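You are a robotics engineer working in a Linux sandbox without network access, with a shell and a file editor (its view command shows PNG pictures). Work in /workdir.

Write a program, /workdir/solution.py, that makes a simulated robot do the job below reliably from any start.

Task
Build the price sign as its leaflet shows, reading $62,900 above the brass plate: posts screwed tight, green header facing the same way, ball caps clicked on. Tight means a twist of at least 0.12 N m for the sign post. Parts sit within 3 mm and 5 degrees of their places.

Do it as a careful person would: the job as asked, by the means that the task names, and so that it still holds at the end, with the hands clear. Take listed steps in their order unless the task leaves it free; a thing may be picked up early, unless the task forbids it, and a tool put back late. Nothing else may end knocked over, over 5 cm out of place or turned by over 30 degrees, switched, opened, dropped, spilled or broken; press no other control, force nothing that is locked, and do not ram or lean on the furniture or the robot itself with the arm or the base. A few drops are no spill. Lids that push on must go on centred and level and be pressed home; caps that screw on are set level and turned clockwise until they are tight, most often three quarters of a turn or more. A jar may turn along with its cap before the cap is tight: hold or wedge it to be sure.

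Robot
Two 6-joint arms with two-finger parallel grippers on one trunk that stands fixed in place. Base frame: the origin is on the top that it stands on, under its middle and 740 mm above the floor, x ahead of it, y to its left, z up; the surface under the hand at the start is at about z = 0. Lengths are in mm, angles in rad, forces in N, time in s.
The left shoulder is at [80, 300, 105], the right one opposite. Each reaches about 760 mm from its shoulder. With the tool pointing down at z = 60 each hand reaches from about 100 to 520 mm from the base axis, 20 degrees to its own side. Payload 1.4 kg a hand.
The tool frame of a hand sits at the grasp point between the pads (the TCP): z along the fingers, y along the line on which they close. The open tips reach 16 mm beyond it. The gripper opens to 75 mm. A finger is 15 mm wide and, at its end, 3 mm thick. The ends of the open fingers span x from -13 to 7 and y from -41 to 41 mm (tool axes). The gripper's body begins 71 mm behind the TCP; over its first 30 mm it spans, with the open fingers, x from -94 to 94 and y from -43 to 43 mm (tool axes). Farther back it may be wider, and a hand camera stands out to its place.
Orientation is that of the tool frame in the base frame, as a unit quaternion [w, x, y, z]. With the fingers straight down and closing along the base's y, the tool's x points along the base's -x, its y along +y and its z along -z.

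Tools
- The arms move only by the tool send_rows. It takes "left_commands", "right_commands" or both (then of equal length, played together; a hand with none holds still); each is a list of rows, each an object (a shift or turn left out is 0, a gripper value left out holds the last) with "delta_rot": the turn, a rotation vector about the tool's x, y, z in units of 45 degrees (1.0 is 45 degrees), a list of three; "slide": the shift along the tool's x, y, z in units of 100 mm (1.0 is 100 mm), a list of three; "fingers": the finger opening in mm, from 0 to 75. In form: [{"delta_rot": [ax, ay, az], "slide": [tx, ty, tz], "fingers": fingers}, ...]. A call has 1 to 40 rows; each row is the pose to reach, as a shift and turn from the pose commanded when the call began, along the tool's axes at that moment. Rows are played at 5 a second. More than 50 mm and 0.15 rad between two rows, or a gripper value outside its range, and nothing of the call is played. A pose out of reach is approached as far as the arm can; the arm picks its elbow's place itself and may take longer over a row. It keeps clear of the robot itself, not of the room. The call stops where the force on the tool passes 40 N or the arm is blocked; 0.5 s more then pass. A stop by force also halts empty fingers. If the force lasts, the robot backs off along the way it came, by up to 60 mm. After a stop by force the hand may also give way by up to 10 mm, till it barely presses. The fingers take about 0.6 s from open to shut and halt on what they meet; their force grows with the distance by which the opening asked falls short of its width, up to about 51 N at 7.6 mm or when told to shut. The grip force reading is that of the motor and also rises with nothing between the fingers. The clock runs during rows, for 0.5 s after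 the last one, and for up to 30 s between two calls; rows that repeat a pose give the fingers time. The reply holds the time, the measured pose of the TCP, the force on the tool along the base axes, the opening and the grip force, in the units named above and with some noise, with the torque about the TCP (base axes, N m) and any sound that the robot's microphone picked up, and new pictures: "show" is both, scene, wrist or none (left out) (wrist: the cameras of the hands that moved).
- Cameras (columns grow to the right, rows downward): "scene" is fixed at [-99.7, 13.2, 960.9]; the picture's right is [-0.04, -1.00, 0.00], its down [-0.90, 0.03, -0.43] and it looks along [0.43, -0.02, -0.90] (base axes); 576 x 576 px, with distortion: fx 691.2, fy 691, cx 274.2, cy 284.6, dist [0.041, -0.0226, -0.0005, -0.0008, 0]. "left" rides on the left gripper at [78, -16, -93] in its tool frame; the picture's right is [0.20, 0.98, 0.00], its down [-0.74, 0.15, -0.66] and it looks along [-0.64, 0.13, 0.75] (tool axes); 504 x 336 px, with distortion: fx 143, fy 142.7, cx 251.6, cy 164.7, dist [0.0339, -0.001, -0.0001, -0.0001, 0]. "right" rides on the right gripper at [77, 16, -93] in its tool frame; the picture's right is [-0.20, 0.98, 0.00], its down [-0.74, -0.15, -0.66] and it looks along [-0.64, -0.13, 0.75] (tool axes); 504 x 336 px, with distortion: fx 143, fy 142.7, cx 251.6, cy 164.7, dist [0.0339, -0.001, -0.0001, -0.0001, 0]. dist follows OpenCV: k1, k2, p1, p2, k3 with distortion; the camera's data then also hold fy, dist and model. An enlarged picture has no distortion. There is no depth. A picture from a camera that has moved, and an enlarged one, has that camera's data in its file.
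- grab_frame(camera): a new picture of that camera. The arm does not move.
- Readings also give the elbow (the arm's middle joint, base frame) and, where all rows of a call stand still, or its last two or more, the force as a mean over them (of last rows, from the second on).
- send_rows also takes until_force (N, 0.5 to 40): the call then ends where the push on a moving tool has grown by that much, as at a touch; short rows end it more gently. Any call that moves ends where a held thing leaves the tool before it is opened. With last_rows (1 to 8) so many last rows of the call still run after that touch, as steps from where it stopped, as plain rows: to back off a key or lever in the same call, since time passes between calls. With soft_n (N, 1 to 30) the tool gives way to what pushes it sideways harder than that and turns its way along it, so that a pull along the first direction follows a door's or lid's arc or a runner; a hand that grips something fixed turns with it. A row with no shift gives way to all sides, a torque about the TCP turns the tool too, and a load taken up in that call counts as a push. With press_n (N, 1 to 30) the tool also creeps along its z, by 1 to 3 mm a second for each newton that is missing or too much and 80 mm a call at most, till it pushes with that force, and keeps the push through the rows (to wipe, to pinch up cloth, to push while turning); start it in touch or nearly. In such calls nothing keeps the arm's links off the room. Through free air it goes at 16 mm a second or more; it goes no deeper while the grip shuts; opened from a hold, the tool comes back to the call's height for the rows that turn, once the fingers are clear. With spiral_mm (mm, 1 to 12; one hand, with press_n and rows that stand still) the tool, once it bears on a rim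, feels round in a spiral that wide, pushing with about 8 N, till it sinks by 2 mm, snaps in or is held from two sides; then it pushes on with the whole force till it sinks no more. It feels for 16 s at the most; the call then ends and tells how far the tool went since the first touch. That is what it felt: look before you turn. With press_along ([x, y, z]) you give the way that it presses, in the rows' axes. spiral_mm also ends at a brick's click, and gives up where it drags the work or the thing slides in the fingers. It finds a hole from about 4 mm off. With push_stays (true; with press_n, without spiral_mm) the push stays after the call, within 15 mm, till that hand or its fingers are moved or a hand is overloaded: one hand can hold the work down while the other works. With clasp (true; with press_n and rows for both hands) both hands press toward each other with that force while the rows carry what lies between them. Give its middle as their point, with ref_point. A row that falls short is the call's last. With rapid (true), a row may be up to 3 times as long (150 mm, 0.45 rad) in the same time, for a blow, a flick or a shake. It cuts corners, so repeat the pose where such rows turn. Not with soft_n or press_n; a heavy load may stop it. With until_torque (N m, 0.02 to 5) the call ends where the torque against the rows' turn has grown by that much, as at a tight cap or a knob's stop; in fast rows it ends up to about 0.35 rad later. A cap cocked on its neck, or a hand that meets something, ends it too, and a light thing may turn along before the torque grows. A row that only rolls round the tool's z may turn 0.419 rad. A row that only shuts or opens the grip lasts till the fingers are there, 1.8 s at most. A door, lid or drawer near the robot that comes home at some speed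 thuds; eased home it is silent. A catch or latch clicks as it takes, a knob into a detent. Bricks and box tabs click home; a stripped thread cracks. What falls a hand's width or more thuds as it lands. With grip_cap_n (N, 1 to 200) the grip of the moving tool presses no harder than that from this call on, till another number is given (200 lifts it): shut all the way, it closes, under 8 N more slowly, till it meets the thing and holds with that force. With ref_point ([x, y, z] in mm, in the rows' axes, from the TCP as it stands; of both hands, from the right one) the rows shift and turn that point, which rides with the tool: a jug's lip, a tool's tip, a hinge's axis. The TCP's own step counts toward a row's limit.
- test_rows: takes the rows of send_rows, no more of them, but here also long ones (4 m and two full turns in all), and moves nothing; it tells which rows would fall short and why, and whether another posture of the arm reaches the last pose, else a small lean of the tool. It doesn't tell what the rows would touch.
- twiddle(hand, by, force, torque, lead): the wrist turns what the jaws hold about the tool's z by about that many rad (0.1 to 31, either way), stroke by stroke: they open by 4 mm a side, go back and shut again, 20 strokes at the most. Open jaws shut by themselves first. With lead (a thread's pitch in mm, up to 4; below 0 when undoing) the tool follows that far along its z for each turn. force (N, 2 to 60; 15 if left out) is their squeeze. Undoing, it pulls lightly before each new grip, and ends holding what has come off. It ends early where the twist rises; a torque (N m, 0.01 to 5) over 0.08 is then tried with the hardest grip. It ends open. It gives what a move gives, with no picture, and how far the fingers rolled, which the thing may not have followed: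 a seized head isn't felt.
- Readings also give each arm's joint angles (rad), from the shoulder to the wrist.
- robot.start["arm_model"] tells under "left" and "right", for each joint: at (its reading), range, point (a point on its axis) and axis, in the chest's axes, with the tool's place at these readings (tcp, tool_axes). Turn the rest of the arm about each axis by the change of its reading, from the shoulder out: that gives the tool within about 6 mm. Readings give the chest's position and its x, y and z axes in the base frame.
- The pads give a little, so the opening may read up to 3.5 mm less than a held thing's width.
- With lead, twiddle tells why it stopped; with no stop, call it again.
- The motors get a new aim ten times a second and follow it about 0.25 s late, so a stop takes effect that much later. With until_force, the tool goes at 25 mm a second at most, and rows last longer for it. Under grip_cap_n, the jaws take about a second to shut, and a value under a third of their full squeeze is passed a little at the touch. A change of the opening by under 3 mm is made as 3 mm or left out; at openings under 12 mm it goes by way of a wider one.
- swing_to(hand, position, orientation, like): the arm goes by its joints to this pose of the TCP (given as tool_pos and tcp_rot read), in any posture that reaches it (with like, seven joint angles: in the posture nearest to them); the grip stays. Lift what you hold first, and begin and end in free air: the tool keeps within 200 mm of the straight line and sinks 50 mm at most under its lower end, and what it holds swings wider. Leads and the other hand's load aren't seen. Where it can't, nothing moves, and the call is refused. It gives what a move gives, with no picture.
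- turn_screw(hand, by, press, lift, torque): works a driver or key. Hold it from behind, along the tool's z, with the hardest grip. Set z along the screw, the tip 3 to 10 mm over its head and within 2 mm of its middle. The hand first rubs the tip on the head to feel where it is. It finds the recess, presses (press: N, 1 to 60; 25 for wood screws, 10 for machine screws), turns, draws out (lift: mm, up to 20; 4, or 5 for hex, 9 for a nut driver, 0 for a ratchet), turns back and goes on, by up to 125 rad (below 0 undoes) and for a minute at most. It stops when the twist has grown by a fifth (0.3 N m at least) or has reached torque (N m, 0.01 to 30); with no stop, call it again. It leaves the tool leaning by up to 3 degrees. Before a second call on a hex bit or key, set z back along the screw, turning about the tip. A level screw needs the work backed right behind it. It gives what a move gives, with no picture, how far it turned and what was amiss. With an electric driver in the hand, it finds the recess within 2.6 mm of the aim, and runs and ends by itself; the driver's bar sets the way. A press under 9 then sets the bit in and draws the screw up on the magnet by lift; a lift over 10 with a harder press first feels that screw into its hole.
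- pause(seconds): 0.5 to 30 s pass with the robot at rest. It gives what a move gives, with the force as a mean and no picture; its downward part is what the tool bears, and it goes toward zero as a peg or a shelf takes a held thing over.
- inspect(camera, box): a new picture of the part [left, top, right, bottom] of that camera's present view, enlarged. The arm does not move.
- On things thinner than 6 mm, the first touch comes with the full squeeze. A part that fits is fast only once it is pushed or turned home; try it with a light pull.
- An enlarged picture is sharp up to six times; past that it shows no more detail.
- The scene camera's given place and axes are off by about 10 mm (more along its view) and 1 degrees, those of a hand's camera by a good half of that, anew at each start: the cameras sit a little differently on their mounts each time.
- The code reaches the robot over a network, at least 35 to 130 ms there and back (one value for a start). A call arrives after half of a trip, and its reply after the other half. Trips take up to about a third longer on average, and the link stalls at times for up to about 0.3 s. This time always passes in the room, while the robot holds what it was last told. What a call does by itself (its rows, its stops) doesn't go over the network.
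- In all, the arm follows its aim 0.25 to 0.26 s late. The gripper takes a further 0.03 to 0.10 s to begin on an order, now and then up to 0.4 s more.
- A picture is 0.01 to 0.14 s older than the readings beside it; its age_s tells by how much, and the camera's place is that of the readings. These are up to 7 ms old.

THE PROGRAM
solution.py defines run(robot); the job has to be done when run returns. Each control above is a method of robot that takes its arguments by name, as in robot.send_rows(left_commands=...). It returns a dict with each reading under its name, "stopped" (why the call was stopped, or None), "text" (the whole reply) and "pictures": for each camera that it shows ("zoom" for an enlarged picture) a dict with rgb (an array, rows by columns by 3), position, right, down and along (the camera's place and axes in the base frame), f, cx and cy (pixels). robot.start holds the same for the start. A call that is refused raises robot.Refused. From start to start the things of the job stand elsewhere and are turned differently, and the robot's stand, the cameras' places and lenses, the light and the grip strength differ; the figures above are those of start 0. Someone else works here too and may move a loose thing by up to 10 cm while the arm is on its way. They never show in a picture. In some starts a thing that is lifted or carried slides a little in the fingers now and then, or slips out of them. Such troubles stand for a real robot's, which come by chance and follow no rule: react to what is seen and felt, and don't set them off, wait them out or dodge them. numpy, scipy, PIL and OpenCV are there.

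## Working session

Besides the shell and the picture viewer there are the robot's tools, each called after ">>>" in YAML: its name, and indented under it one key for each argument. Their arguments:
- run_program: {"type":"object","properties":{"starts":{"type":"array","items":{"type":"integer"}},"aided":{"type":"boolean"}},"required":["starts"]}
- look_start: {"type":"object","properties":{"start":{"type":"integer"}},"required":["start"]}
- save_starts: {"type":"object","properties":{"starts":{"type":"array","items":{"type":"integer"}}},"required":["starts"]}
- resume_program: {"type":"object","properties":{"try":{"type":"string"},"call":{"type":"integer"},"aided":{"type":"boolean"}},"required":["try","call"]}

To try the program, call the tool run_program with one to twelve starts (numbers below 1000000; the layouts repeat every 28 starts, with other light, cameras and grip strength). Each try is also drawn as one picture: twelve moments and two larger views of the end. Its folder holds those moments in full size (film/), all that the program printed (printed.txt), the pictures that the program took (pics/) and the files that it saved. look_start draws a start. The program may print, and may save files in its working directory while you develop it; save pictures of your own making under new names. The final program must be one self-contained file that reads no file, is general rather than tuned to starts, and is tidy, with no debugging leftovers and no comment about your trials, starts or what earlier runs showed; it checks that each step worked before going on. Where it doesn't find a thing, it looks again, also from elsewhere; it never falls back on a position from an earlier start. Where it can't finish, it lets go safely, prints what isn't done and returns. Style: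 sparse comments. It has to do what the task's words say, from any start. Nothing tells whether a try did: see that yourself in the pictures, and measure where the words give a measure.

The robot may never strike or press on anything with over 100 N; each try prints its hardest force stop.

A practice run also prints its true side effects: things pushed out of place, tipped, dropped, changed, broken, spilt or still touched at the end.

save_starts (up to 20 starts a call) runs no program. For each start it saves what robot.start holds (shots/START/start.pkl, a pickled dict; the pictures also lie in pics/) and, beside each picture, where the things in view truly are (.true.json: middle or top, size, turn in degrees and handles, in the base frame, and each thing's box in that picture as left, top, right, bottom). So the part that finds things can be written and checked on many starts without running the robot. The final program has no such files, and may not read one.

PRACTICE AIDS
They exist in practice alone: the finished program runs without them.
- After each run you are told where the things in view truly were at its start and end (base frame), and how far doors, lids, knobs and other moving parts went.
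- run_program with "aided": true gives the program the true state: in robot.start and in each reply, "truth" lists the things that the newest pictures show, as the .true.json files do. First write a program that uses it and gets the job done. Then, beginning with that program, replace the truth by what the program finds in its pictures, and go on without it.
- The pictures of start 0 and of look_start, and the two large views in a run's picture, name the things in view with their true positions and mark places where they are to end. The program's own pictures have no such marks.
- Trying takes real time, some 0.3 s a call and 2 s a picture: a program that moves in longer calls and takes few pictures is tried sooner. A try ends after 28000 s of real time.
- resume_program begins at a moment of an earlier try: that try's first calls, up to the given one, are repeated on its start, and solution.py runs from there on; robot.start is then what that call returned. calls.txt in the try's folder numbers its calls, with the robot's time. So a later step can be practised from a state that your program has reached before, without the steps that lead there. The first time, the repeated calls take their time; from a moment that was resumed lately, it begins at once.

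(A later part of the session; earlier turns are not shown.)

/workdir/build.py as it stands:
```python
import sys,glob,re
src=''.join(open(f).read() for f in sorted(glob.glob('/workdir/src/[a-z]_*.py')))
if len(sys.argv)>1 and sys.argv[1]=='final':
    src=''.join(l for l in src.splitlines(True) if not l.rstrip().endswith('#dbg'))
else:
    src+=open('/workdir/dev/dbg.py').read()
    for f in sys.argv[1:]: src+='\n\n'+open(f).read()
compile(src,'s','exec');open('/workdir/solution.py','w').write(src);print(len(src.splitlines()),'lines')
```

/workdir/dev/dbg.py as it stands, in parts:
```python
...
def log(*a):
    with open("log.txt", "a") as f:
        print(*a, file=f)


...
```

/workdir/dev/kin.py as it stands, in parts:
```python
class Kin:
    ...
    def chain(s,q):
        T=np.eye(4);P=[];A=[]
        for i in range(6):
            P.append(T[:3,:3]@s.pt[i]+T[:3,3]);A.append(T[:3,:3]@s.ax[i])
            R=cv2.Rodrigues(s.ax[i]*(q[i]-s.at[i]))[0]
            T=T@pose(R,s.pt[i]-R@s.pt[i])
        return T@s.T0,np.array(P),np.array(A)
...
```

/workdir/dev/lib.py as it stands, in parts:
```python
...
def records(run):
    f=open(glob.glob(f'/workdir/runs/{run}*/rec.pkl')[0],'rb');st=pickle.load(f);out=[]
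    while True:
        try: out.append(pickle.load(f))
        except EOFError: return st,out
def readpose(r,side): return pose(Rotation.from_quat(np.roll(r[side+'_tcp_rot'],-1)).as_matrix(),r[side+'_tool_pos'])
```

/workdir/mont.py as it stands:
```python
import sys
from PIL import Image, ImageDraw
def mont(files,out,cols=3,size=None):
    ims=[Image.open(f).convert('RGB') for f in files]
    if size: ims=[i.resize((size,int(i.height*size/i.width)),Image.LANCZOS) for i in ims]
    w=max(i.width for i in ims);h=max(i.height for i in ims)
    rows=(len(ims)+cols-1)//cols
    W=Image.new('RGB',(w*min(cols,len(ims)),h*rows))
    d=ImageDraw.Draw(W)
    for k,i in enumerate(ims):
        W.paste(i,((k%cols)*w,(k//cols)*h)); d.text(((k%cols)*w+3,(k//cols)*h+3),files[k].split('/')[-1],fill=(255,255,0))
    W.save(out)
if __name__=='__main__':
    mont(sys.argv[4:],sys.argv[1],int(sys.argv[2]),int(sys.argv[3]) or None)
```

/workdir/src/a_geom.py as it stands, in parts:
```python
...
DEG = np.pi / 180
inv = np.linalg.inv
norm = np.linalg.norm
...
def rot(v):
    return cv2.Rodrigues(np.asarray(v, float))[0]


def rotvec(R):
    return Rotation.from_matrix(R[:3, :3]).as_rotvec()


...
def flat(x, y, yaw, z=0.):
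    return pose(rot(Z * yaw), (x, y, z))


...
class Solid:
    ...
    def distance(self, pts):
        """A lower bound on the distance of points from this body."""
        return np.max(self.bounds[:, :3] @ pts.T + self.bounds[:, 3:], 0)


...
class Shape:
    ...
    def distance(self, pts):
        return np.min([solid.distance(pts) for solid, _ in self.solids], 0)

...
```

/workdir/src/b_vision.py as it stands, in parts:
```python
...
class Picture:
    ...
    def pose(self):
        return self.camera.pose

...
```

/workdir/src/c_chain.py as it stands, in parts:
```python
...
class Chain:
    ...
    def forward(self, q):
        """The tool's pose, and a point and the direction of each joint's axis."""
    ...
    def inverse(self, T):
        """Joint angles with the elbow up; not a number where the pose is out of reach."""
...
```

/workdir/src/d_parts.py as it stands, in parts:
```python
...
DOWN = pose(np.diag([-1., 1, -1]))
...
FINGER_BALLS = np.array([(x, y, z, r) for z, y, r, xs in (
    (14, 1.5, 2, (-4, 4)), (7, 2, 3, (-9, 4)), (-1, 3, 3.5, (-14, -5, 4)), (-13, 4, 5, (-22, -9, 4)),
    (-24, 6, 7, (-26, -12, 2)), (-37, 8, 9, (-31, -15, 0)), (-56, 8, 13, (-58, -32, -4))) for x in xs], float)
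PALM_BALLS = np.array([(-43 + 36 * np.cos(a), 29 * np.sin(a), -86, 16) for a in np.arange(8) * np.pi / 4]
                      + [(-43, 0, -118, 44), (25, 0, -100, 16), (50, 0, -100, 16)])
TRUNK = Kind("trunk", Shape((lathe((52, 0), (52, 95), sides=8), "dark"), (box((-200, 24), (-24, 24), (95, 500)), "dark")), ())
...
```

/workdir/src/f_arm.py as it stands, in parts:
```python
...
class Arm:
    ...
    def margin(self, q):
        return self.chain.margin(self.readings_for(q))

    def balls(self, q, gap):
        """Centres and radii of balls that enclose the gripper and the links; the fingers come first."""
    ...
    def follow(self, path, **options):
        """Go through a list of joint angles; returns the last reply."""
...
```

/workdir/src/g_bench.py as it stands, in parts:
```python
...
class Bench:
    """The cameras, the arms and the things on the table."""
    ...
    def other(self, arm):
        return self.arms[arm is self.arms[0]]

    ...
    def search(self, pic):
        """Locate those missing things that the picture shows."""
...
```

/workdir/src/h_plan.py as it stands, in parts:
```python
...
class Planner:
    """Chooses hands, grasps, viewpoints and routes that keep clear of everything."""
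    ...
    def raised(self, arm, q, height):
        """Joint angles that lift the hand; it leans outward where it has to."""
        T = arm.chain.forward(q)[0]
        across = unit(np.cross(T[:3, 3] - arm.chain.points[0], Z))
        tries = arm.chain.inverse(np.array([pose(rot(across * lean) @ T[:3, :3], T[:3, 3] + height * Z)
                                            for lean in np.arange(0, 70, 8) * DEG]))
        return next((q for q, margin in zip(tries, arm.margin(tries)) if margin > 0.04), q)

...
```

View /workdir/v/a.png

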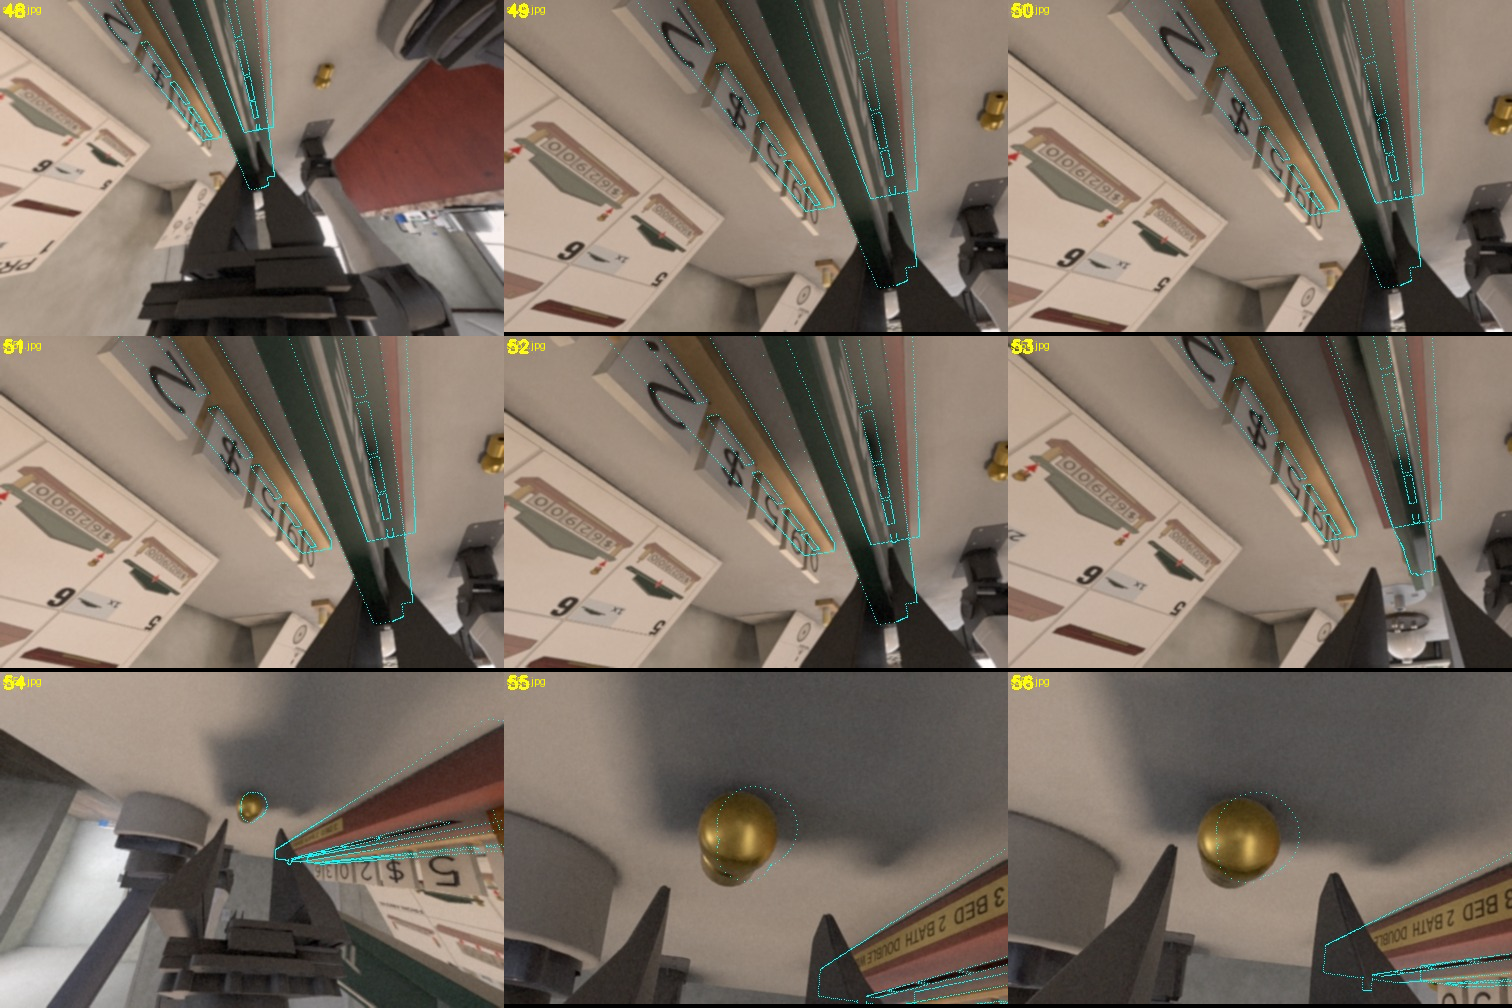

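```bash
cd /workdir && python3 - <<'E'
import cv2,glob,numpy as np
fs=sorted(glob.glob('runs/011_start7/film/*.png'));ims=[]
for f in fs:
    im=cv2.imread(f);s=im.shape[0]/576
    c=im[int(180*s):int(260*s),int(430*s):int(520*s)];ims.append(cv2.resize(c,(225,200),interpolation=cv2.INTER_CUBIC))
cv2.imwrite('v/a.png',np.vstack([np.hstack(ims[:6]),np.hstack(ims[6:])]))
E
cat > dev/q4.py <<'E'
def run(robot):
    b = Bench(robot); arm = b.arms[0]; P = Planner(b)
    for a in b.arms:
        a.follow([a.q, P.raised(a, a.q, 45), P.raised(a, a.q, 130), a.rest])
    rng = np.random.default_rng(1); out = []
    while len(out) < 700:
        p = np.array([rng.uniform(0, 330), rng.uniform(-100, 420), rng.uniform(10, 200)])
        az = rng.uniform(0, 2 * np.pi); tilt = rng.uniform(0, 65) * DEG
        T = pose(rot(np.array([np.cos(az), np.sin(az), 0]) * tilt) @ rot(Z * rng.uniform(0, 2 * np.pi)), p) @ DOWN
        q = arm.chain.inverse(T)
        if not arm.chain.margin(q) > 0.03: continue
        D = inv(arm.read) @ T
        try:
            r = robot.test_rows(left_commands=[{"delta_rot": (rotvec(D) * 4 / np.pi).tolist(), "slide": (D[:3, 3] / 100).tolist()}])
            out.append((q, T, {k: v for k, v in r.items() if k != "pictures"}))
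        except robot.Refused as e:
            out.append((q, T, {"text": "REF " + str(e)}))
    pickle.dump(out, open("tests.pkl", "wb"))
E
python3 build.py dev/q4.py
```

```text
1400 lines
```

View /workdir/v/a.png

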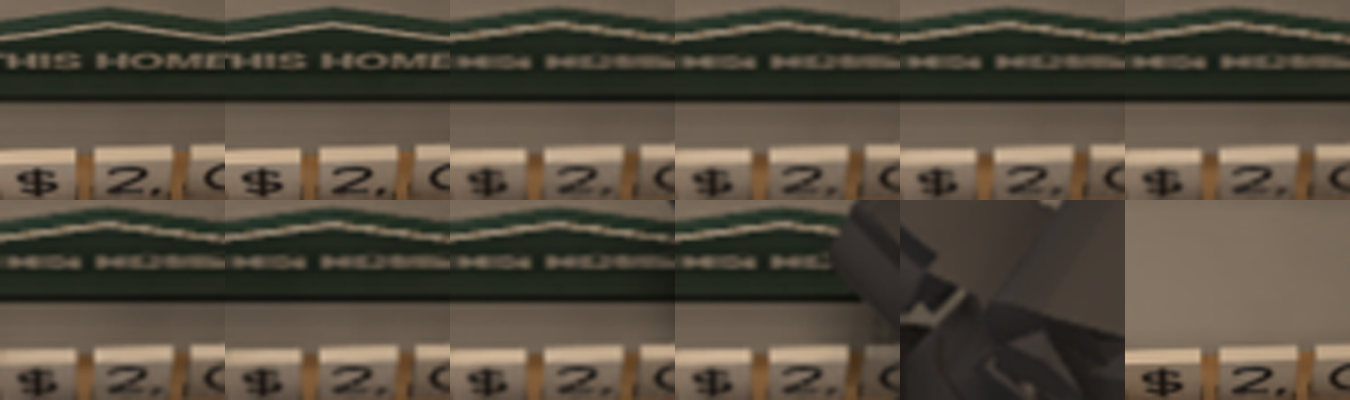

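>>> run_program:
  starts: [7]

```text
start 7: the program ran to its end; ended at 90 s after 702 calls; force stops 0; side effects: none; picture: runs/012_start7/film.png
truly, at the start (base frame, mm): sign plinth middle [233.0, -5.0, 19.0], turned -86.0 degrees; zero tile middle [342.0, 165.0, 38.0], turned -88.0 degrees; nine tile middle [344.0, 113.0, 38.0], turned -88.0 degrees; dollar tile middle [348.0, 9.0, 38.0], turned -88.0 degrees; two tile middle [349.0, -43.0, 38.0], turned -88.0 degrees; zero tile middle [351.0, -95.0, 38.0], turned -88.0 degrees; six tile middle [355.0, -198.0, 38.0], turned -88.0 degrees; sign header middle [428.0, -29.0, 40.0], turned -90.0 degrees; sign post middle [260.0, 276.0, 47.0], turned -59.0 degrees; sign post middle [419.0, -241.0, 47.0], turned -101.0 degrees; ball cap middle [101.0, 75.0, 12.0], turned -91.0 degrees; ball cap middle [407.0, -299.0, 12.0], turned 150.0 degrees; three tile middle [353.0, -147.0, 38.0], turned -88.0 degrees; light bulb middle [420.0, 462.0, 38.0], turned -90.0 degrees; light bulb middle [420.0, 510.0, 38.0], turned -90.0 degrees; bulb block middle [420.0, 510.0, 9.0], turned -90.0 degrees
truly, at the end (base frame, mm): sign plinth middle [233.0, -5.0, 19.0], turned -86.0 degrees; zero tile middle [342.0, 165.0, 38.0], turned -88.0 degrees; nine tile middle [344.0, 113.0, 38.0], turned -88.0 degrees; dollar tile middle [348.0, 9.0, 38.0], turned -88.0 degrees; two tile middle [349.0, -43.0, 38.0], turned -88.0 degrees; zero tile middle [351.0, -95.0, 38.0], turned -88.0 degrees; six tile middle [355.0, -198.0, 38.0], turned -88.0 degrees; sign header middle [428.0, -29.0, 40.0], turned -90.0 degrees; sign post middle [260.0, 276.0, 47.0], turned -59.0 degrees; sign post middle [419.0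, -241.0, 47.0], turned -101.0 degrees; ball cap middle [101.0, 75.0, 12.0], turned -91.0 degrees; ball cap middle [407.0, -299.0, 12.0], turned 150.0 degrees; reflector middle [285.0, 485.0, 20.0], turned -90.0 degrees; lamp pan middle [305.0, 710.0, 15.0], turned -90.0 degrees; light bulb middle [420.0, 558.0, 38.0], turned -90.0 degrees; light bulb middle [420.0, 510.0, 38.0], turned -90.0 degrees
```

```bash
cd /workdir && python3 - <<'E'
import cv2,glob,numpy as np,pickle,collections,re
fs=sorted(glob.glob('runs/011_start7/film/*.png'));ims=[]
for f in fs:
    im=cv2.imread(f);
    c=im[170:260,440:540] if im.shape[0]==im.shape[1] else None
    if c is None:
        c=im[170:260,440+(im.shape[1]-576)//2:540+(im.shape[1]-576)//2]
    ims.append(cv2.resize(c,(200,180),interpolation=cv2.INTER_CUBIC))
print(im.shape)
cv2.imwrite('v/a.png',np.vstack([np.hstack(ims[:6]),np.hstack(ims[6:])]))
out=pickle.load(open('runs/012_start7/tests.pkl','rb'))
print(out[0][2])
c=collections.Counter(re.sub(r'[-\d.]+','N',o[2]['text'])[:260] for o in out)
for k,v in c.most_common(8): print(v,k)
E
```

```text
(400, 640, 3)
{'stopped': None, 'text': "left hand would fall short: row 1 (row 1: the arm would meet the robot's body; short by 28.0 mm and 0.14 rad; no clear posture reaches the last pose from here; it does with the tool turned by [-0.471, 0.244, 0.035] rad about the base axes)", 'left hand would fall short': "row 1 (row 1: the arm would meet the robot's body; short by 28.0 mm and 0.14 rad; no clear posture reaches the last pose from here; it does with the tool turned by [-0.471, 0.244, 0.035] rad about the base axes)"}
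240 every row is in reach
229 left hand would fall short: row N (row N: joint N at its end (N is at the shoulder); short by N mm and N rad; another posture of the arm reaches the last pose)
59 left hand would fall short: row N (row N: the arm would meet the robot's body; short by N mm and N rad; no clear posture reaches the last pose from here)
56 left hand would fall short: row N (row N: joint N at its end (N is at the shoulder); short by N mm and N rad; no clear posture reaches the last pose from here)
55 left hand would fall short: row N (row N: joint N at its end (N is at the shoulder); short by N mm and N rad; no clear posture reaches the last pose from here; it does with the tool turned by [N, N, N] rad about the base axes)
33 left hand would fall short: row N (row N: the arm would meet the robot's body; short by N mm and N rad; no clear posture reaches the last pose from here; it does with the tool turned by [N, N, N] rad about the base axes)
19 left hand would fall short: row N (row N: the arm would meet the robot's body; short by N mm and N rad; another posture of the arm reaches the last pose)
8 left hand would fall short: row N (row N: joint N, N at its end (N is at the shoulder); short by N mm and N rad; another posture of the arm reaches the last pose)
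```

View /workdir/v/a.png

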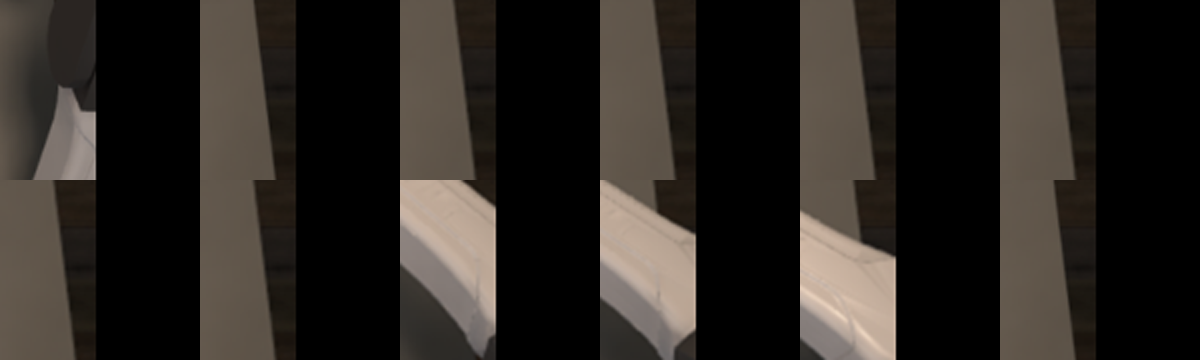

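```bash
cd /workdir && cat > dev/t20.py <<'E'
exec(open('/workdir/dev/lib.py').read())
fs=sorted(glob.glob('runs/011_start7/film/*.png'));ims=[cv2.resize(cv2.imread(f)[100:160,420:490],(210,180),interpolation=cv2.INTER_CUBIC) for f in fs]
cv2.imwrite('v/a.png',np.vstack([np.hstack(ims[:6]),np.hstack(ims[6:])]))
out=pickle.load(open('runs/012_start7/tests.pkl','rb'))
class R: start=records('011')[0]
b=Bench(R);arm=b.arms[0]
q=np.array([o[0] for o in out]);txt=[o[2]['text'] for o in out]
ok=np.array(['every row' in t for t in txt]);other=np.array(['another posture' in t for t in txt]);bad=~ok&~other
c,r=arm.balls(q,75);T,pts,ax=arm.chain.forward(q)
n=len(FINGER_BALLS)*2;m=n+len(PALM_BALLS)+1
def seg(p,a,b):
    t=np.clip(((p-a[:,None])*(b-a)[:,None]).sum(-1)/((b-a)**2).sum(-1)[:,None],0,1);return norm(p-a[:,None]-t[...,None]*(b-a)[:,None],axis=-1)
print(arm.chain.points, arm.chain.limits)
base0=pts[:,0]*[1,1,0];
hand=list(range(m));wr=[len(r)-3,len(r)-2,len(r)-1]
F={}
for nm,idx in (('fing',list(range(n))),('palm',list(range(n,m-1))),('cam',[m-1]),('wrist',wr)):
    F[nm+'-base']=(seg(c[:,idx],base0,base0+[0,0,100])-r[idx]).min(1)
    F[nm+'-upper']=(seg(c[:,idx],pts[:,1],pts[:,2])-r[idx]).min(1)
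    F[nm+'-trunk']=(TRUNK.shape.distance(c[:,idx].reshape(-1,3)).reshape(len(q),-1)-r[idx]).min(1)
    if nm!='wrist':F[nm+'-fore']=(seg(c[:,idx],pts[:,2],pts[:,3])-r[idx]).min(1)
print(ok.sum(),other.sum(),bad.sum())
for k,v in F.items(): print(k,'ok min',np.sort(v[ok])[:4].round(),'other',np.sort(v[other])[:4].round(),'bad below okmin',(v[bad]<v[ok].min()).sum())
lim={k:min(v[ok].min(),np.sort(v[other])[2]) for k,v in F.items()}
sl=np.array([F[k]-lim[k] for k in F]).min(0)
print('slack of bad',np.sort(sl[bad])[::-1][:40].round())
print('slack of ok',np.percentile(sl[ok|other],[5,10,25,50]))
for i in np.flatnonzero(bad)[np.argsort(-sl[bad])][:12]: print(T[i,:3,3].round(),q[i],min(F,key=lambda k:F[k][i]-lim[k]),round(sl[i]),txt[i][42:110])
E
python3 dev/t20.py 2>&1 | tail -45
```

```text
[[ 60.1 300.2  64.1]
 [ 80.1 300.1 105. ]
 [191.1 299.6 344.6]
 [441.8 298.6 371.8]
 [481.7 298.5 298.1]
 [442.4 298.5 262.6]] [[-2.58 -1.54  0.03 -1.54  0.03 -2.06]
 [ 3.02  2.06  3.05  1.54  3.11  2.06]]
240 256 204
fing-base ok min [70. 72. 72. 76.] other [74. 74. 76. 76.] bad below okmin 91
fing-upper ok min [53. 61. 65. 66.] other [53. 57. 61. 64.] bad below okmin 78
fing-trunk ok min [58. 74. 89. 98.] other [-23. -15. -11. -11.] bad below okmin 76
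fing-fore ok min [135. 137. 142. 142.] other [131. 135. 136. 137.] bad below okmin 1
palm-base ok min [61. 77. 82. 94.] other [70. 75. 78. 80.] bad below okmin 67
palm-upper ok min [47. 66. 67. 72.] other [50. 56. 59. 60.] bad below okmin 78
palm-trunk ok min [23. 35. 63. 78.] other [-40. -34. -29. -18.] bad below okmin 71
palm-fore ok min [62. 62. 63. 63.] other [61. 61. 62. 63.] bad below okmin 2
cam-base ok min [78. 78. 79. 80.] other [63. 64. 73. 73.] bad below okmin 61
cam-upper ok min [35. 35. 38. 38.] other [46. 47. 51. 54.] bad below okmin 48
cam-trunk ok min [-6. 15. 43. 48.] other [-27. -15. -15. -13.] bad below okmin 12
cam-fore ok min [ 95.  97. 101. 101.] other [86. 98. 99. 99.] bad below okmin 0
wrist-base ok min [ 64. 101. 106. 114.] other [ 78. 101. 111. 114.] bad below okmin 8
wrist-upper ok min [43. 81. 85. 89.] other [57. 84. 94. 94.] bad below okmin 4
wrist-trunk ok min [37. 53. 60. 66.] other [-47. -45. -32. -32.] bad below okmin 74
slack of bad [16. 16. 15. 13. 10.  7.  7.  6.  6.  4.  4.  4.  3.  3.  3.  3.  3.  2.  1.  1.  1.  1. -1. -2. -3. -3. -3. -4. -4. -5. -5. -6. -6. -6. -7. -7. -8. -8. -8. -9.]
slack of ok [ 0.23  3.47  9.92 14.57]
[ 65. 169.  65.] [ 1.79 -0.24  2.32  1.27  1.56 -0.95] fing-upper 16 joint 4 at its end (1 is at the shoulder); short by 242.0 mm and 1.2
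[121. 190.  12.] [ 1.3   0.35  2.21  1.42  1.49 -1.79] palm-fore 16 joint 4 at its end (1 is at the shoulder); short by 259.0 mm and 1.0
[135. -79.  18.] [ 1.36  0.05  2.53 -0.22  1.28 -1.55] palm-fore 15 joint 4 at its end (1 is at the shoulder); short by 539.0 mm and 1.9
[  6. 410.  12.] [-1.92  0.16  2.3   1.26  1.9   1.36] fing-base 13 the arm would meet the robot's body; short by 53.0 mm and 0.384 rad;
[136.   2.  28.] [ 1.66 -0.19  2.78 -0.26  1.96 -1.14] palm-trunk 10 joint 4 at its end (1 is at the shoulder); short by 467.0 mm and 2.1
[84. 17. 29.] [ 1.57 -0.19  2.43  0.55  1.44 -1.55] fing-trunk 7 joint 4 at its end (1 is at the shoulder); short by 427.0 mm and 1.5
[118. 127.  66.] [ 2.21 -0.07  2.61  1.19  2.37 -1.69] palm-fore 7 joint 4 at its end (1 is at the shoulder); short by 264.0 mm and 0.8
[ 17. 405.  16.] [-2.21  0.44  2.18  1.43  1.66  1.45] fing-base 6 the arm would meet the robot's body; short by 39.0 mm and 0.349 rad;
[ 60. -74. 126.] [ 1.74  0.33  1.47  1.21  1.72 -1.14] fing-trunk 6 joint 4 at its end (1 is at the shoulder); short by 499.0 mm and 1.7
[ 64. 134.  64.] [ 1.78 -0.12  2.22  1.14  1.82  0.09] wrist-trunk 4 joint 4 at its end (1 is at the shoulder); short by 261.0 mm and 1.5
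[84. 79. 62.] [ 1.91 -0.08  2.27  0.95  1.99 -0.74] wrist-trunk 4 joint 4 at its end (1 is at the shoulder); short by 341.0 mm and 1.7
[43. 54. 99.] [ 2.   -0.16  2.16  0.92  2.09 -0.1 ] fing-trunk 4 joint 4 at its end (1 is at the shoulder); short by 381.0 mm and 2.1
```

View /workdir/v/a.png

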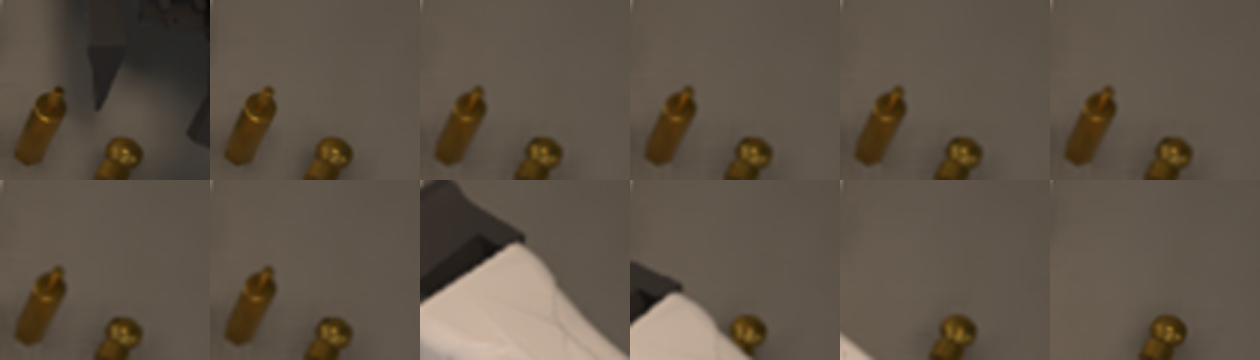

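```bash
cd /workdir && cat > dev/q4.py <<'E'
def run(robot):
    b = Bench(robot); arm = b.arms[0]; P = Planner(b)
    for a in b.arms:
        a.follow([a.q, P.raised(a, a.q, 45), P.raised(a, a.q, 130), a.rest])
    q0 = arm.chain.inverse(flat(260, 150, 0, 150) @ DOWN)
    arm.follow([arm.q, P.raised(arm, q0, 60), q0])
    rng = np.random.default_rng(1); out = []
    while len(out) < 500:
        p = np.array([rng.uniform(0, 260), rng.uniform(-100, 420), rng.uniform(10, 150)])
        az = rng.uniform(0, 2 * np.pi); tilt = rng.uniform(0, 65) * DEG
        T = pose(rot(np.array([np.cos(az), np.sin(az), 0]) * tilt) @ rot(Z * rng.uniform(0, 2 * np.pi)), p) @ DOWN
        q = arm.chain.inverse(T)
        if not arm.chain.margin(q) > 0.05: continue
        qs = np.linspace(arm.read_q, q, 31)[1:]
        try:
            r = robot.test_rows(left_commands=[{"delta_rot": (rotvec(D) * 4 / np.pi).tolist(), "slide": (D[:3, 3] / 100).tolist()} for D in inv(arm.read) @ arm.chain.forward(qs)[0]])
            out.append((qs, r["text"]))
        except robot.Refused as e:
            out.append((qs, "REF " + str(e)))
    pickle.dump(out, open("tests.pkl", "wb"))
E
python3 build.py dev/q4.py
```

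```text
1402 lines
```

>>> run_program:
  starts: [7]

```text
start 7: the program ran to its end; ended at 72 s after 503 calls; force stops 0; side effects: none; picture: runs/013_start7/film.png
truly, at the start (base frame, mm): sign plinth middle [233.0, -5.0, 19.0], turned -86.0 degrees; zero tile middle [342.0, 165.0, 38.0], turned -88.0 degrees; nine tile middle [344.0, 113.0, 38.0], turned -88.0 degrees; dollar tile middle [348.0, 9.0, 38.0], turned -88.0 degrees; two tile middle [349.0, -43.0, 38.0], turned -88.0 degrees; zero tile middle [351.0, -95.0, 38.0], turned -88.0 degrees; six tile middle [355.0, -198.0, 38.0], turned -88.0 degrees; sign header middle [428.0, -29.0, 40.0], turned -90.0 degrees; sign post middle [260.0, 276.0, 47.0], turned -59.0 degrees; sign post middle [419.0, -241.0, 47.0], turned -101.0 degrees; ball cap middle [101.0, 75.0, 12.0], turned -91.0 degrees; ball cap middle [407.0, -299.0, 12.0], turned 150.0 degrees; three tile middle [353.0, -147.0, 38.0], turned -88.0 degrees; light bulb middle [420.0, 462.0, 38.0], turned -90.0 degrees; light bulb middle [420.0, 510.0, 38.0], turned -90.0 degrees; bulb block middle [420.0, 510.0, 9.0], turned -90.0 degrees
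truly, at the end (base frame, mm): sign plinth middle [233.0, -5.0, 19.0], turned -86.0 degrees; zero tile middle [342.0, 165.0, 38.0], turned -88.0 degrees; nine tile middle [344.0, 113.0, 38.0], turned -88.0 degrees; dollar tile middle [348.0, 9.0, 38.0], turned -88.0 degrees; two tile middle [349.0, -43.0, 38.0], turned -88.0 degrees; zero tile middle [351.0, -95.0, 38.0], turned -88.0 degrees; six tile middle [355.0, -198.0, 38.0], turned -88.0 degrees; sign header middle [428.0, -29.0, 40.0], turned -90.0 degrees; sign post middle [260.0, 276.0, 47.0], turned -59.0 degrees; sign post middle [419.0, -241.0, 47.0], turned -101.0 degrees; ball cap middle [101.0, 75.0, 12.0], turned -91.0 degrees; ball cap middle [407.0, -299.0, 12.0], turned 150.0 degrees; five tile middle [346.0, 61.0, 38.0], turned -88.0 degrees; tile rack middle [349.0, -17.0, 8.0], turned -88.0 degrees; three tile middle [353.0, -147.0, 38.0], turned -88.0 degrees; reflector middle [285.0, 485.0, 20.0], turned -90.0 degrees
```

```bash
cd /workdir && cat > dev/t20.py <<'E'
exec(open('/workdir/dev/lib.py').read())
import re
out=pickle.load(open('runs/013_start7/tests.pkl','rb'))
class R: start=records('011')[0]
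b=Bench(R);arm=b.arms[0]
Q=[];L=[];shown=0
for qs,t in out:
    if 'every row' in t: Q+=list(qs);L+=[0]*30;continue
    m=re.search(r'short: rows? (\d+)',t)
    if not m: print(t[:200]);continue
    if shown<2: print(t[:400]);shown+=1
    k=int(m.group(1))-1
    Q+=list(qs[:k]);L+=[0]*k
    if 'body' in t: Q.append(qs[k]);L.append(1)
q=np.array(Q);bad=np.array(L)>0;ok=~bad
c,r=arm.balls(q,75);T,pts,ax=arm.chain.forward(q)
n=len(FINGER_BALLS)*2;m=n+len(PALM_BALLS)+1
def seg(p,a,b):
    t=np.clip(((p-a[:,None])*(b-a)[:,None]).sum(-1)/((b-a)**2).sum(-1)[:,None],0,1);return norm(p-a[:,None]-t[...,None]*(b-a)[:,None],axis=-1)
base0=pts[:,0]*[1,1,0];wr=[len(r)-3,len(r)-2,len(r)-1]
F={}
for nm,idx in (('fing',list(range(n))),('palm',list(range(n,m-1))),('cam',[m-1]),('wrist',wr),('fore',list(range(m+4,m+9)))):
    F[nm+'-trunk']=(TRUNK.shape.distance(c[:,idx].reshape(-1,3)).reshape(len(q),-1)-r[idx]).min(1)
    if nm=='fore':continue
    F[nm+'-base']=(seg(c[:,idx],base0,base0+[0,0,100])-r[idx]).min(1)
    F[nm+'-upper']=(seg(c[:,idx],pts[:,1],pts[:,2])-r[idx]).min(1)
print(ok.sum(),bad.sum())
for k,v in F.items(): print(k,'ok min',np.percentile(v[ok],[0,.1,.5,2]).round())
for grp in ('trunk','base','upper'): F[grp]=np.min([F[k] for k in list(F) if k.endswith('-'+grp)],0)
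S=np.array([F['trunk']-0,F['base']-50,F['upper']-35]);w=S.argmin(0)
for j,g in enumerate(('trunk','base','upper')):
    s=bad&(w==j);print(g,s.sum(),np.percentile(F[g][s],[0,10,50,90,97,100]).round())
    for i in np.flatnonzero(s)[np.argsort(-F[g][s])][:5]: print('   ',T[i,:3,3].round(),q[i],min((k for k in F if k.endswith('-'+g)),key=lambda k:F[k][i]),[round(F[x][i]) for x in ('trunk','base','upper')])
rec=records('011')[1];rr=[x for x in rec if x[0]=='send_rows'][-2][2];q=arm.chain.inverse(readpose(rr,'left'))[None];c,r=arm.balls(q,47);T,pts,ax=arm.chain.forward(q)
print('run011',q,(TRUNK.shape.distance(c[0])-r).min(),(seg(c[:,:m],base0[:1],base0[:1]+[0,0,100])-r[:m]).min(),(seg(c[:,:m],pts[:,1],pts[:,2])-r[:m]).min(),(seg(c[:,wr],pts[:,1],pts[:,2])-r[wr]).min(),(seg(c[:,wr],base0[:1],base0[:1]+[0,0,100])-r[wr]).min())
E
python3 dev/t20.py 2>&1 | tail -45
```

```text
left hand would fall short: row 22, 23, 24, 25, 26, 27, 28, 29, 30 (row 22: the arm would meet the robot's body; short by 7.0 mm and 0.07 rad; no clear posture reaches the last pose from here)
left hand would fall short: row 29, 30 (row 29: the arm would meet the robot's body; short by 11.0 mm and 0.035 rad; no clear posture reaches the last pose from here; it does with the tool turned by [-0.07, 0.262, -0.017] rad about the base axes)
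13714 193
fing-trunk ok min [-23.  -9.   2.  21.]
fing-base ok min [43. 62. 73. 90.]
fing-upper ok min [45. 50. 57. 74.]
palm-trunk ok min [-39. -19.  -2.  18.]
palm-base ok min [ 46.  71.  88. 106.]
palm-upper ok min [30. 46. 62. 76.]
cam-trunk ok min [-37. -18.  -6.  19.]
cam-base ok min [49. 59. 70. 86.]
cam-upper ok min [22. 30. 37. 50.]
wrist-trunk ok min [-58. -44. -20.   9.]
wrist-base ok min [ 68. 111. 155. 186.]
wrist-upper ok min [ 52.  90. 129. 154.]
fore-trunk ok min [-62. -36.  -4.  23.]
trunk 75 [-64. -48. -20.   0.  26.  45.]
    [122. 175.  30.] [ 1.26  0.29  2.14  1.4   1.44 -1.34] palm-trunk [45, 98, 98]
    [ 36. 121.  85.] [ 1.89 -1.06  2.68  0.85  1.52 -1.24] fing-trunk [37, 98, 79]
    [ 95. 166.  46.] [1.06 0.19 2.16 1.41 1.61 1.25] cam-trunk [26, 97, 90]
    [185. 195.  46.] [ 1.41 -0.24  2.52  1.06  2.01 -1.17] wrist-trunk [25, 96, 80]
    [ 94. 149.  47.] [ 1.6  -0.32  2.41  1.14  1.54 -1.39] wrist-trunk [16, 102, 82]
base 14 [31. 46. 55. 82. 87. 89.]
    [164. 387.  43.] [-1.54  0.39  2.34  1.27  1.03  0.45] fing-base [321, 89, 80]
    [164. 202.  27.] [ 1.34 -0.12  2.48  1.07  2.27  1.02] cam-base [35, 85, 76]
    [108. 144.  48.] [0.31 0.06 2.56 1.13 0.91 1.18] fing-base [102, 76, 72]
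    [124. 379.  45.] [-0.16  0.56  2.26  1.43  1.84 -0.59] fing-base [253, 59, 62]
    [148. 349.  30.] [-0.92  0.05  2.39  1.24  1.53  0.89] fing-base [237, 58, 57]
upper 104 [15. 24. 40. 54. 63. 77.]
    [128. 412.  39.] [-1.41 -0.23  2.43  1.08  1.41  0.54] fing-upper [189, 94, 77]
    [122. 419.  53.] [-0.41 -0.1   2.41  1.27  1.86 -1.13] fing-upper [225, 84, 67]
    [187. 394. 135.] [-1.47 -0.71  2.4   1.46  1.08  1.78] fing-upper [77, 81, 64]
    [122. 371.  14.] [-0.61  0.39  2.27  1.24  1.82  0.45] cam-upper [273, 85, 63]
    [107. 158.  58.] [ 1.54 -0.48  2.46  1.2   1.57 -1.66] fing-upper [45, 83, 63]
run011 [[ 1.31 -0.61  2.67  0.43  1.4  -0.18]] 28.129136861682575 80.59010813997439 68.03030858871918 116.30547178196477 146.9270015621261
```

```bash
cd /workdir && cat >> dev/t20.py <<'E'
print('----')
q=np.r_[np.array(Q),q];bad=np.r_[bad,True];ok=~bad
c,r=arm.balls(q,75);T,pts,ax=arm.chain.forward(q);H=c[:,:m];hr=r[:m]
def boxd(p,lo,hi): return norm(np.maximum(np.maximum(np.array(lo)-p,p-np.array(hi)),0),axis=-1)
up=(seg(H,pts[:,1],pts[:,2])-hr).min(1);tr=(TRUNK.shape.distance(c.reshape(-1,3)).reshape(len(q),-1)-r).min(1)
res=[]
for x1 in (80,100,115,130,145):
  for w in (60,90,105,120,135):
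    for h in (10,30,50,70):
        d=(boxd(H,(0,300-w,0),(x1,300+w,h))-hr).min(1)
        sel=bad&(up>58)&(tr>3)
        lim=d[sel].max();res.append(((d[ok]<=lim).mean().round(4),x1,w,h,lim.round(),np.percentile(d[sel],[0,50,90]).round(),np.percentile(d[ok],[0,.1,1]).round()))
res.sort(key=lambda t:t[0]);print(sel.sum())
for x in res[:6]:print(x)
print((up[ok]<58).mean())
E
python3 dev/t20.py 2>&1 | sed -n '/^----/,$p'
```

```text
----
19
(np.float64(0.5371), 80, 135, 10, np.float64(171.0), array([  5.,  36., 133.]), array([-2., 22., 45.]))
(np.float64(0.5703), 80, 135, 30, np.float64(164.0), array([-13.,  22., 116.]), array([-5.,  9., 32.]))
(np.float64(0.6212), 80, 135, 50, np.float64(160.0), array([-15.,   7.,  99.]), array([-8., -2., 18.]))
(np.float64(0.625), 80, 120, 10, np.float64(185.0), array([  5.,  39., 136.]), array([-2., 25., 49.]))
(np.float64(0.6251), 100, 135, 10, np.float64(168.0), array([  5.,  30., 129.]), array([-5., 13., 37.]))
(np.float64(0.6668), 80, 120, 30, np.float64(179.0), array([-11.,  22., 119.]), array([-2., 13., 35.]))
0.038865393029021436
```

```bash
cd /workdir && cat >> dev/t20.py <<'E'
print('====')
for i in np.flatnonzero(sel):
    low=H[i][(H[i][:,2]-hr).argmin()]
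    print(T[i,:3,3].round(),'z',T[i,:3,2].round(1),'cam',H[i,-1].round(),'low',round((H[i][:,2]-hr).min()),'elbow',pts[i,2].round(),'wrist',pts[i,4].round(),'q2',q[i,2].round(2),round(up[i]),round(tr[i]))
print('ok with low<5',((H[ok][...,2]-hr).min(1)<5).sum())
E
python3 dev/t20.py 2>&1 | sed -n '/^====/,$p'
```

```text
====
[164. 202.  27.] z [ 0.6  0.4 -0.7] cam [ 46. 193.  58.] low -8 elbow [ 57. 313. 367.] wrist [111.  85. 155.] q2 2.48 76 35
[ 36. 121.  85.] z [-0.2 -0.6 -0.8] cam [132. 182. 131.] low 48 elbow [125. 500. 235.] wrist [ 25. 191. 250.] q2 2.68 79 37
[145. 238.  27.] z [-0.6  0.6 -0.5] cam [184. 213. 140.] low -20 elbow [195. 171. 310.] wrist [268. 100.  35.] q2 2.07 58 115
[124. 379.  45.] z [-0.9  0.1 -0.4] cam [178. 391. 155.] low -8 elbow [218. 325. 329.] wrist [304. 339.  48.] q2 2.26 62 215
[122. 371.  14.] z [-0.7 -0.2 -0.7] cam [171. 320. 114.] low -18 elbow [159. 369. 349.] wrist [276. 450.  79.] q2 2.27 63 221
[151.   6.  49.] z [ 0.2 -0.  -1. ] cam [187.  65. 151.] low 27 elbow [ 65. 232. 365.] wrist [ 83. -49. 208.] q2 1.97 215 5
[128. 412.  39.] z [ 0.1 -0.2 -1. ] cam [158. 365. 148.] low 20 elbow [ 54. 261. 362.] wrist [ 95. 519. 186.] q2 2.43 77 180
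[108. 144.  48.] z [-0.6 -0.4 -0.6] cam [163. 124. 156.] low 16 elbow [ 95. 289. 369.] wrist [251. 239. 103.] q2 2.56 72 102
[164. 387.  43.] z [ 0.5 -0.7 -0.6] cam [158. 427. 159.] low 10 elbow [ 64. 421. 349.] wrist [ 68. 543.  70.] q2 2.34 80 223
[ 67. 153.  54.] z [ 0.4 -0.3 -0.9] cam [-41. 191.  98.] low 37 elbow [ 94. 433. 317.] wrist [ 19. 141. 226.] q2 2.54 63 61
[133. -55.  33.] z [-0.  -0.2 -1. ] cam [207.  -9. 120.] low 10 elbow [ 68. 221. 362.] wrist [ 95. -66. 206.] q2 1.96 256 5
[122. 175.  30.] z [-0.3  0.6 -0.8] cam [209. 173. 117.] low -7 elbow [ 89. 210. 358.] wrist [146.  29. 131.] q2 2.14 98 45
[ 95. 166.  46.] z [-0.2  0.5 -0.8] cam [ 47.  86. 125.] low 10 elbow [ 95. 238. 364.] wrist [195.  59. 151.] q2 2.16 90 26
[122. 419.  53.] z [-0.5  0.1 -0.9] cam [112. 451. 171.] low 26 elbow [ 55. 298. 368.] wrist [262. 387. 162.] q2 2.41 67 205
[187. 394. 135.] z [ 0.5 -0.1 -0.9] cam [209. 424. 253.] low 115 elbow [ 44. 149. 305.] wrist [ 74. 437. 262.] q2 2.4 64 77
[ 94. 149.  47.] z [-0.   0.1 -1. ] cam [170. 169. 141.] low 28 elbow [ 62. 364. 355.] wrist [ 55.  88. 210.] q2 2.41 82 16
[107. 158.  58.] z [-0.  0. -1.] cam [185. 166. 152.] low 41 elbow [ 57. 403. 339.] wrist [ 65. 117. 223.] q2 2.46 63 45
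[185. 195.  46.] z [ 0.4  0.2 -0.9] cam [200. 219. 166.] low 29 elbow [ 53. 342. 362.] wrist [ 93.  97. 166.] q2 2.52 80 25
[97. 80. 41.] z [-0.  -0.6 -0.8] cam [ 80. 199.  69.] low 24 elbow [ 27. 426. 322.] wrist [109. 117. 223.] q2 2.67 68 23
ok with low<5 210
```

```bash
cd /workdir && python3 - <<'E'
import re
L=open('runs/011_start7/log.txt').read().split('\n');last=[]
for l in L:
    if l.startswith('  saw'): last.append(l[6:])
    elif l.startswith('  snap'):
        if last: print(l[7:],last[0],end=' | ')
        last=[]
E
python3 mont.py v/a.png 3 504 runs/011_start7/s0{23,24,25,28,29,33,34,45,46}.jpg
```

```text
0 left {'finger': 0.81} | 1 right {'finger': 0.93} | 2 scene {'plinth': 0.9} | 3 scene {'rack': 0.62} | 4 scene {'header': 1.0} | 5 scene {'post': 0.68} | 6 scene {'post': 0.41} | 7 scene {'cap': 0.87} | 8 scene {'cap': 0.87} | 10 left {'header': 0.38, 'plinth': 1.0, 'rack': 0.93} | 11 left {'plinth': 1.0, 'rack': 0.86} | 12 left {'finger': 0.92} | 13 left {'header': 0.31, 'plinth': 0.65, 'rack': 0.64} | 14 left {'plinth': 0.89, 'rack': 0.95} | 15 left {'finger': 0.93} | 16 right {'header': 0.07, 'plinth': 0.92, 'rack': 0.94} | 17 right {'plinth': 1.0, 'rack': 0.88} | 18 right {'finger': 0.81} | 19 right {'header': 0.21, 'plinth': 0.59, 'rack': 0.9} | 20 right {'plinth': 0.89, 'rack': 0.89} | 21 right {'finger': 0.66} | 22 left {'post': 0.97, 'plinth': 0.94, 'rack': 0.99} | 23 left {'post': 0.83, 'plinth': 0.88, 'rack': 0.69} | 24 left {'post': 0.67, 'rack': 0.65} | 25 left {'post': 0.7, 'rack': 0.62} | 26 left {'post': 0.81, 'plinth': 0.84, 'rack': 0.89} | 27 left {'post': 0.58, 'plinth': 0.87, 'rack': 0.87} | 28 left {'post': 0.6, 'plinth': 0.85, 'rack': 0.87} | 29 left {'post': 0.63, 'plinth': 0.84, 'rack': 0.92} | 30 left {'post': 0.67, 'plinth':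 0.84, 'rack': 0.87} | 31 left {'post': 0.48, 'plinth': 0.11, 'rack': 0.89} | 32 left {'post': 0.11, 'plinth': 0.05, 'rack': 0.88} | 33 right {'post': 0.95, 'plinth': 0.29, 'rack': 0.67} | 34 right {'post': 0.56, 'rack': 0.36} | 35 right {'post': 0.61, 'rack': 0.98} | 36 right {'post': 0.69, 'rack': 1.0} | 37 right {'post': 0.89, 'plinth': 0.18, 'rack': 0.88} | 38 right {'post': 0.73, 'plinth': 0.23, 'rack': 0.9} | 39 right {'post': 0.82, 'plinth': 0.22, 'rack': 0.93} | 40 right {'post': 0.83, 'plinth': 0.26, 'rack': 0.72} | 41 right {'post': 0.74, 'plinth': 0.21, 'rack': 0.89} | 42 right {'post': 0.5, 'plinth': 0.18, 'rack': 0.9} | 43 right {'post': 0.6, 'plinth': 0.17, 'rack': 0.85} | 44 right {'header': 0.8, 'plinth': 0.09, 'rack': 0.77} | 45 right {'header': 0.9, 'rack': 0.08} | 46 right {'header': 0.68, 'rack': 0.02} | 47 right {'header': 0.96, 'rack': 0.07} | 48 right {'header': 0.93, 'plinth': 0.0, 'rack': 0.98} | 49 right {'header': 0.87, 'plinth': 0.0, 'rack': 0.94} | 50 right {'header': 0.86, 'plinth': 0.0, 'rack': 0.96} | 51 right {'header': 0.83, 'plinth': 0.0, 'rack': 0.96} | 52 right {'header': 0.61, 'plinth': 0.0, 'rack': 0.96} | 53 right {'header': 0.31, 'plinth': 0.0, 'rack': 0.95} | 54 left {'cap': 0.25, 'plinth': 0.48} | 55 left {'cap': 0.04, 'plinth': 0.57} | 56 left {'cap': 0.1, 'plinth': 0.37} | 
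```

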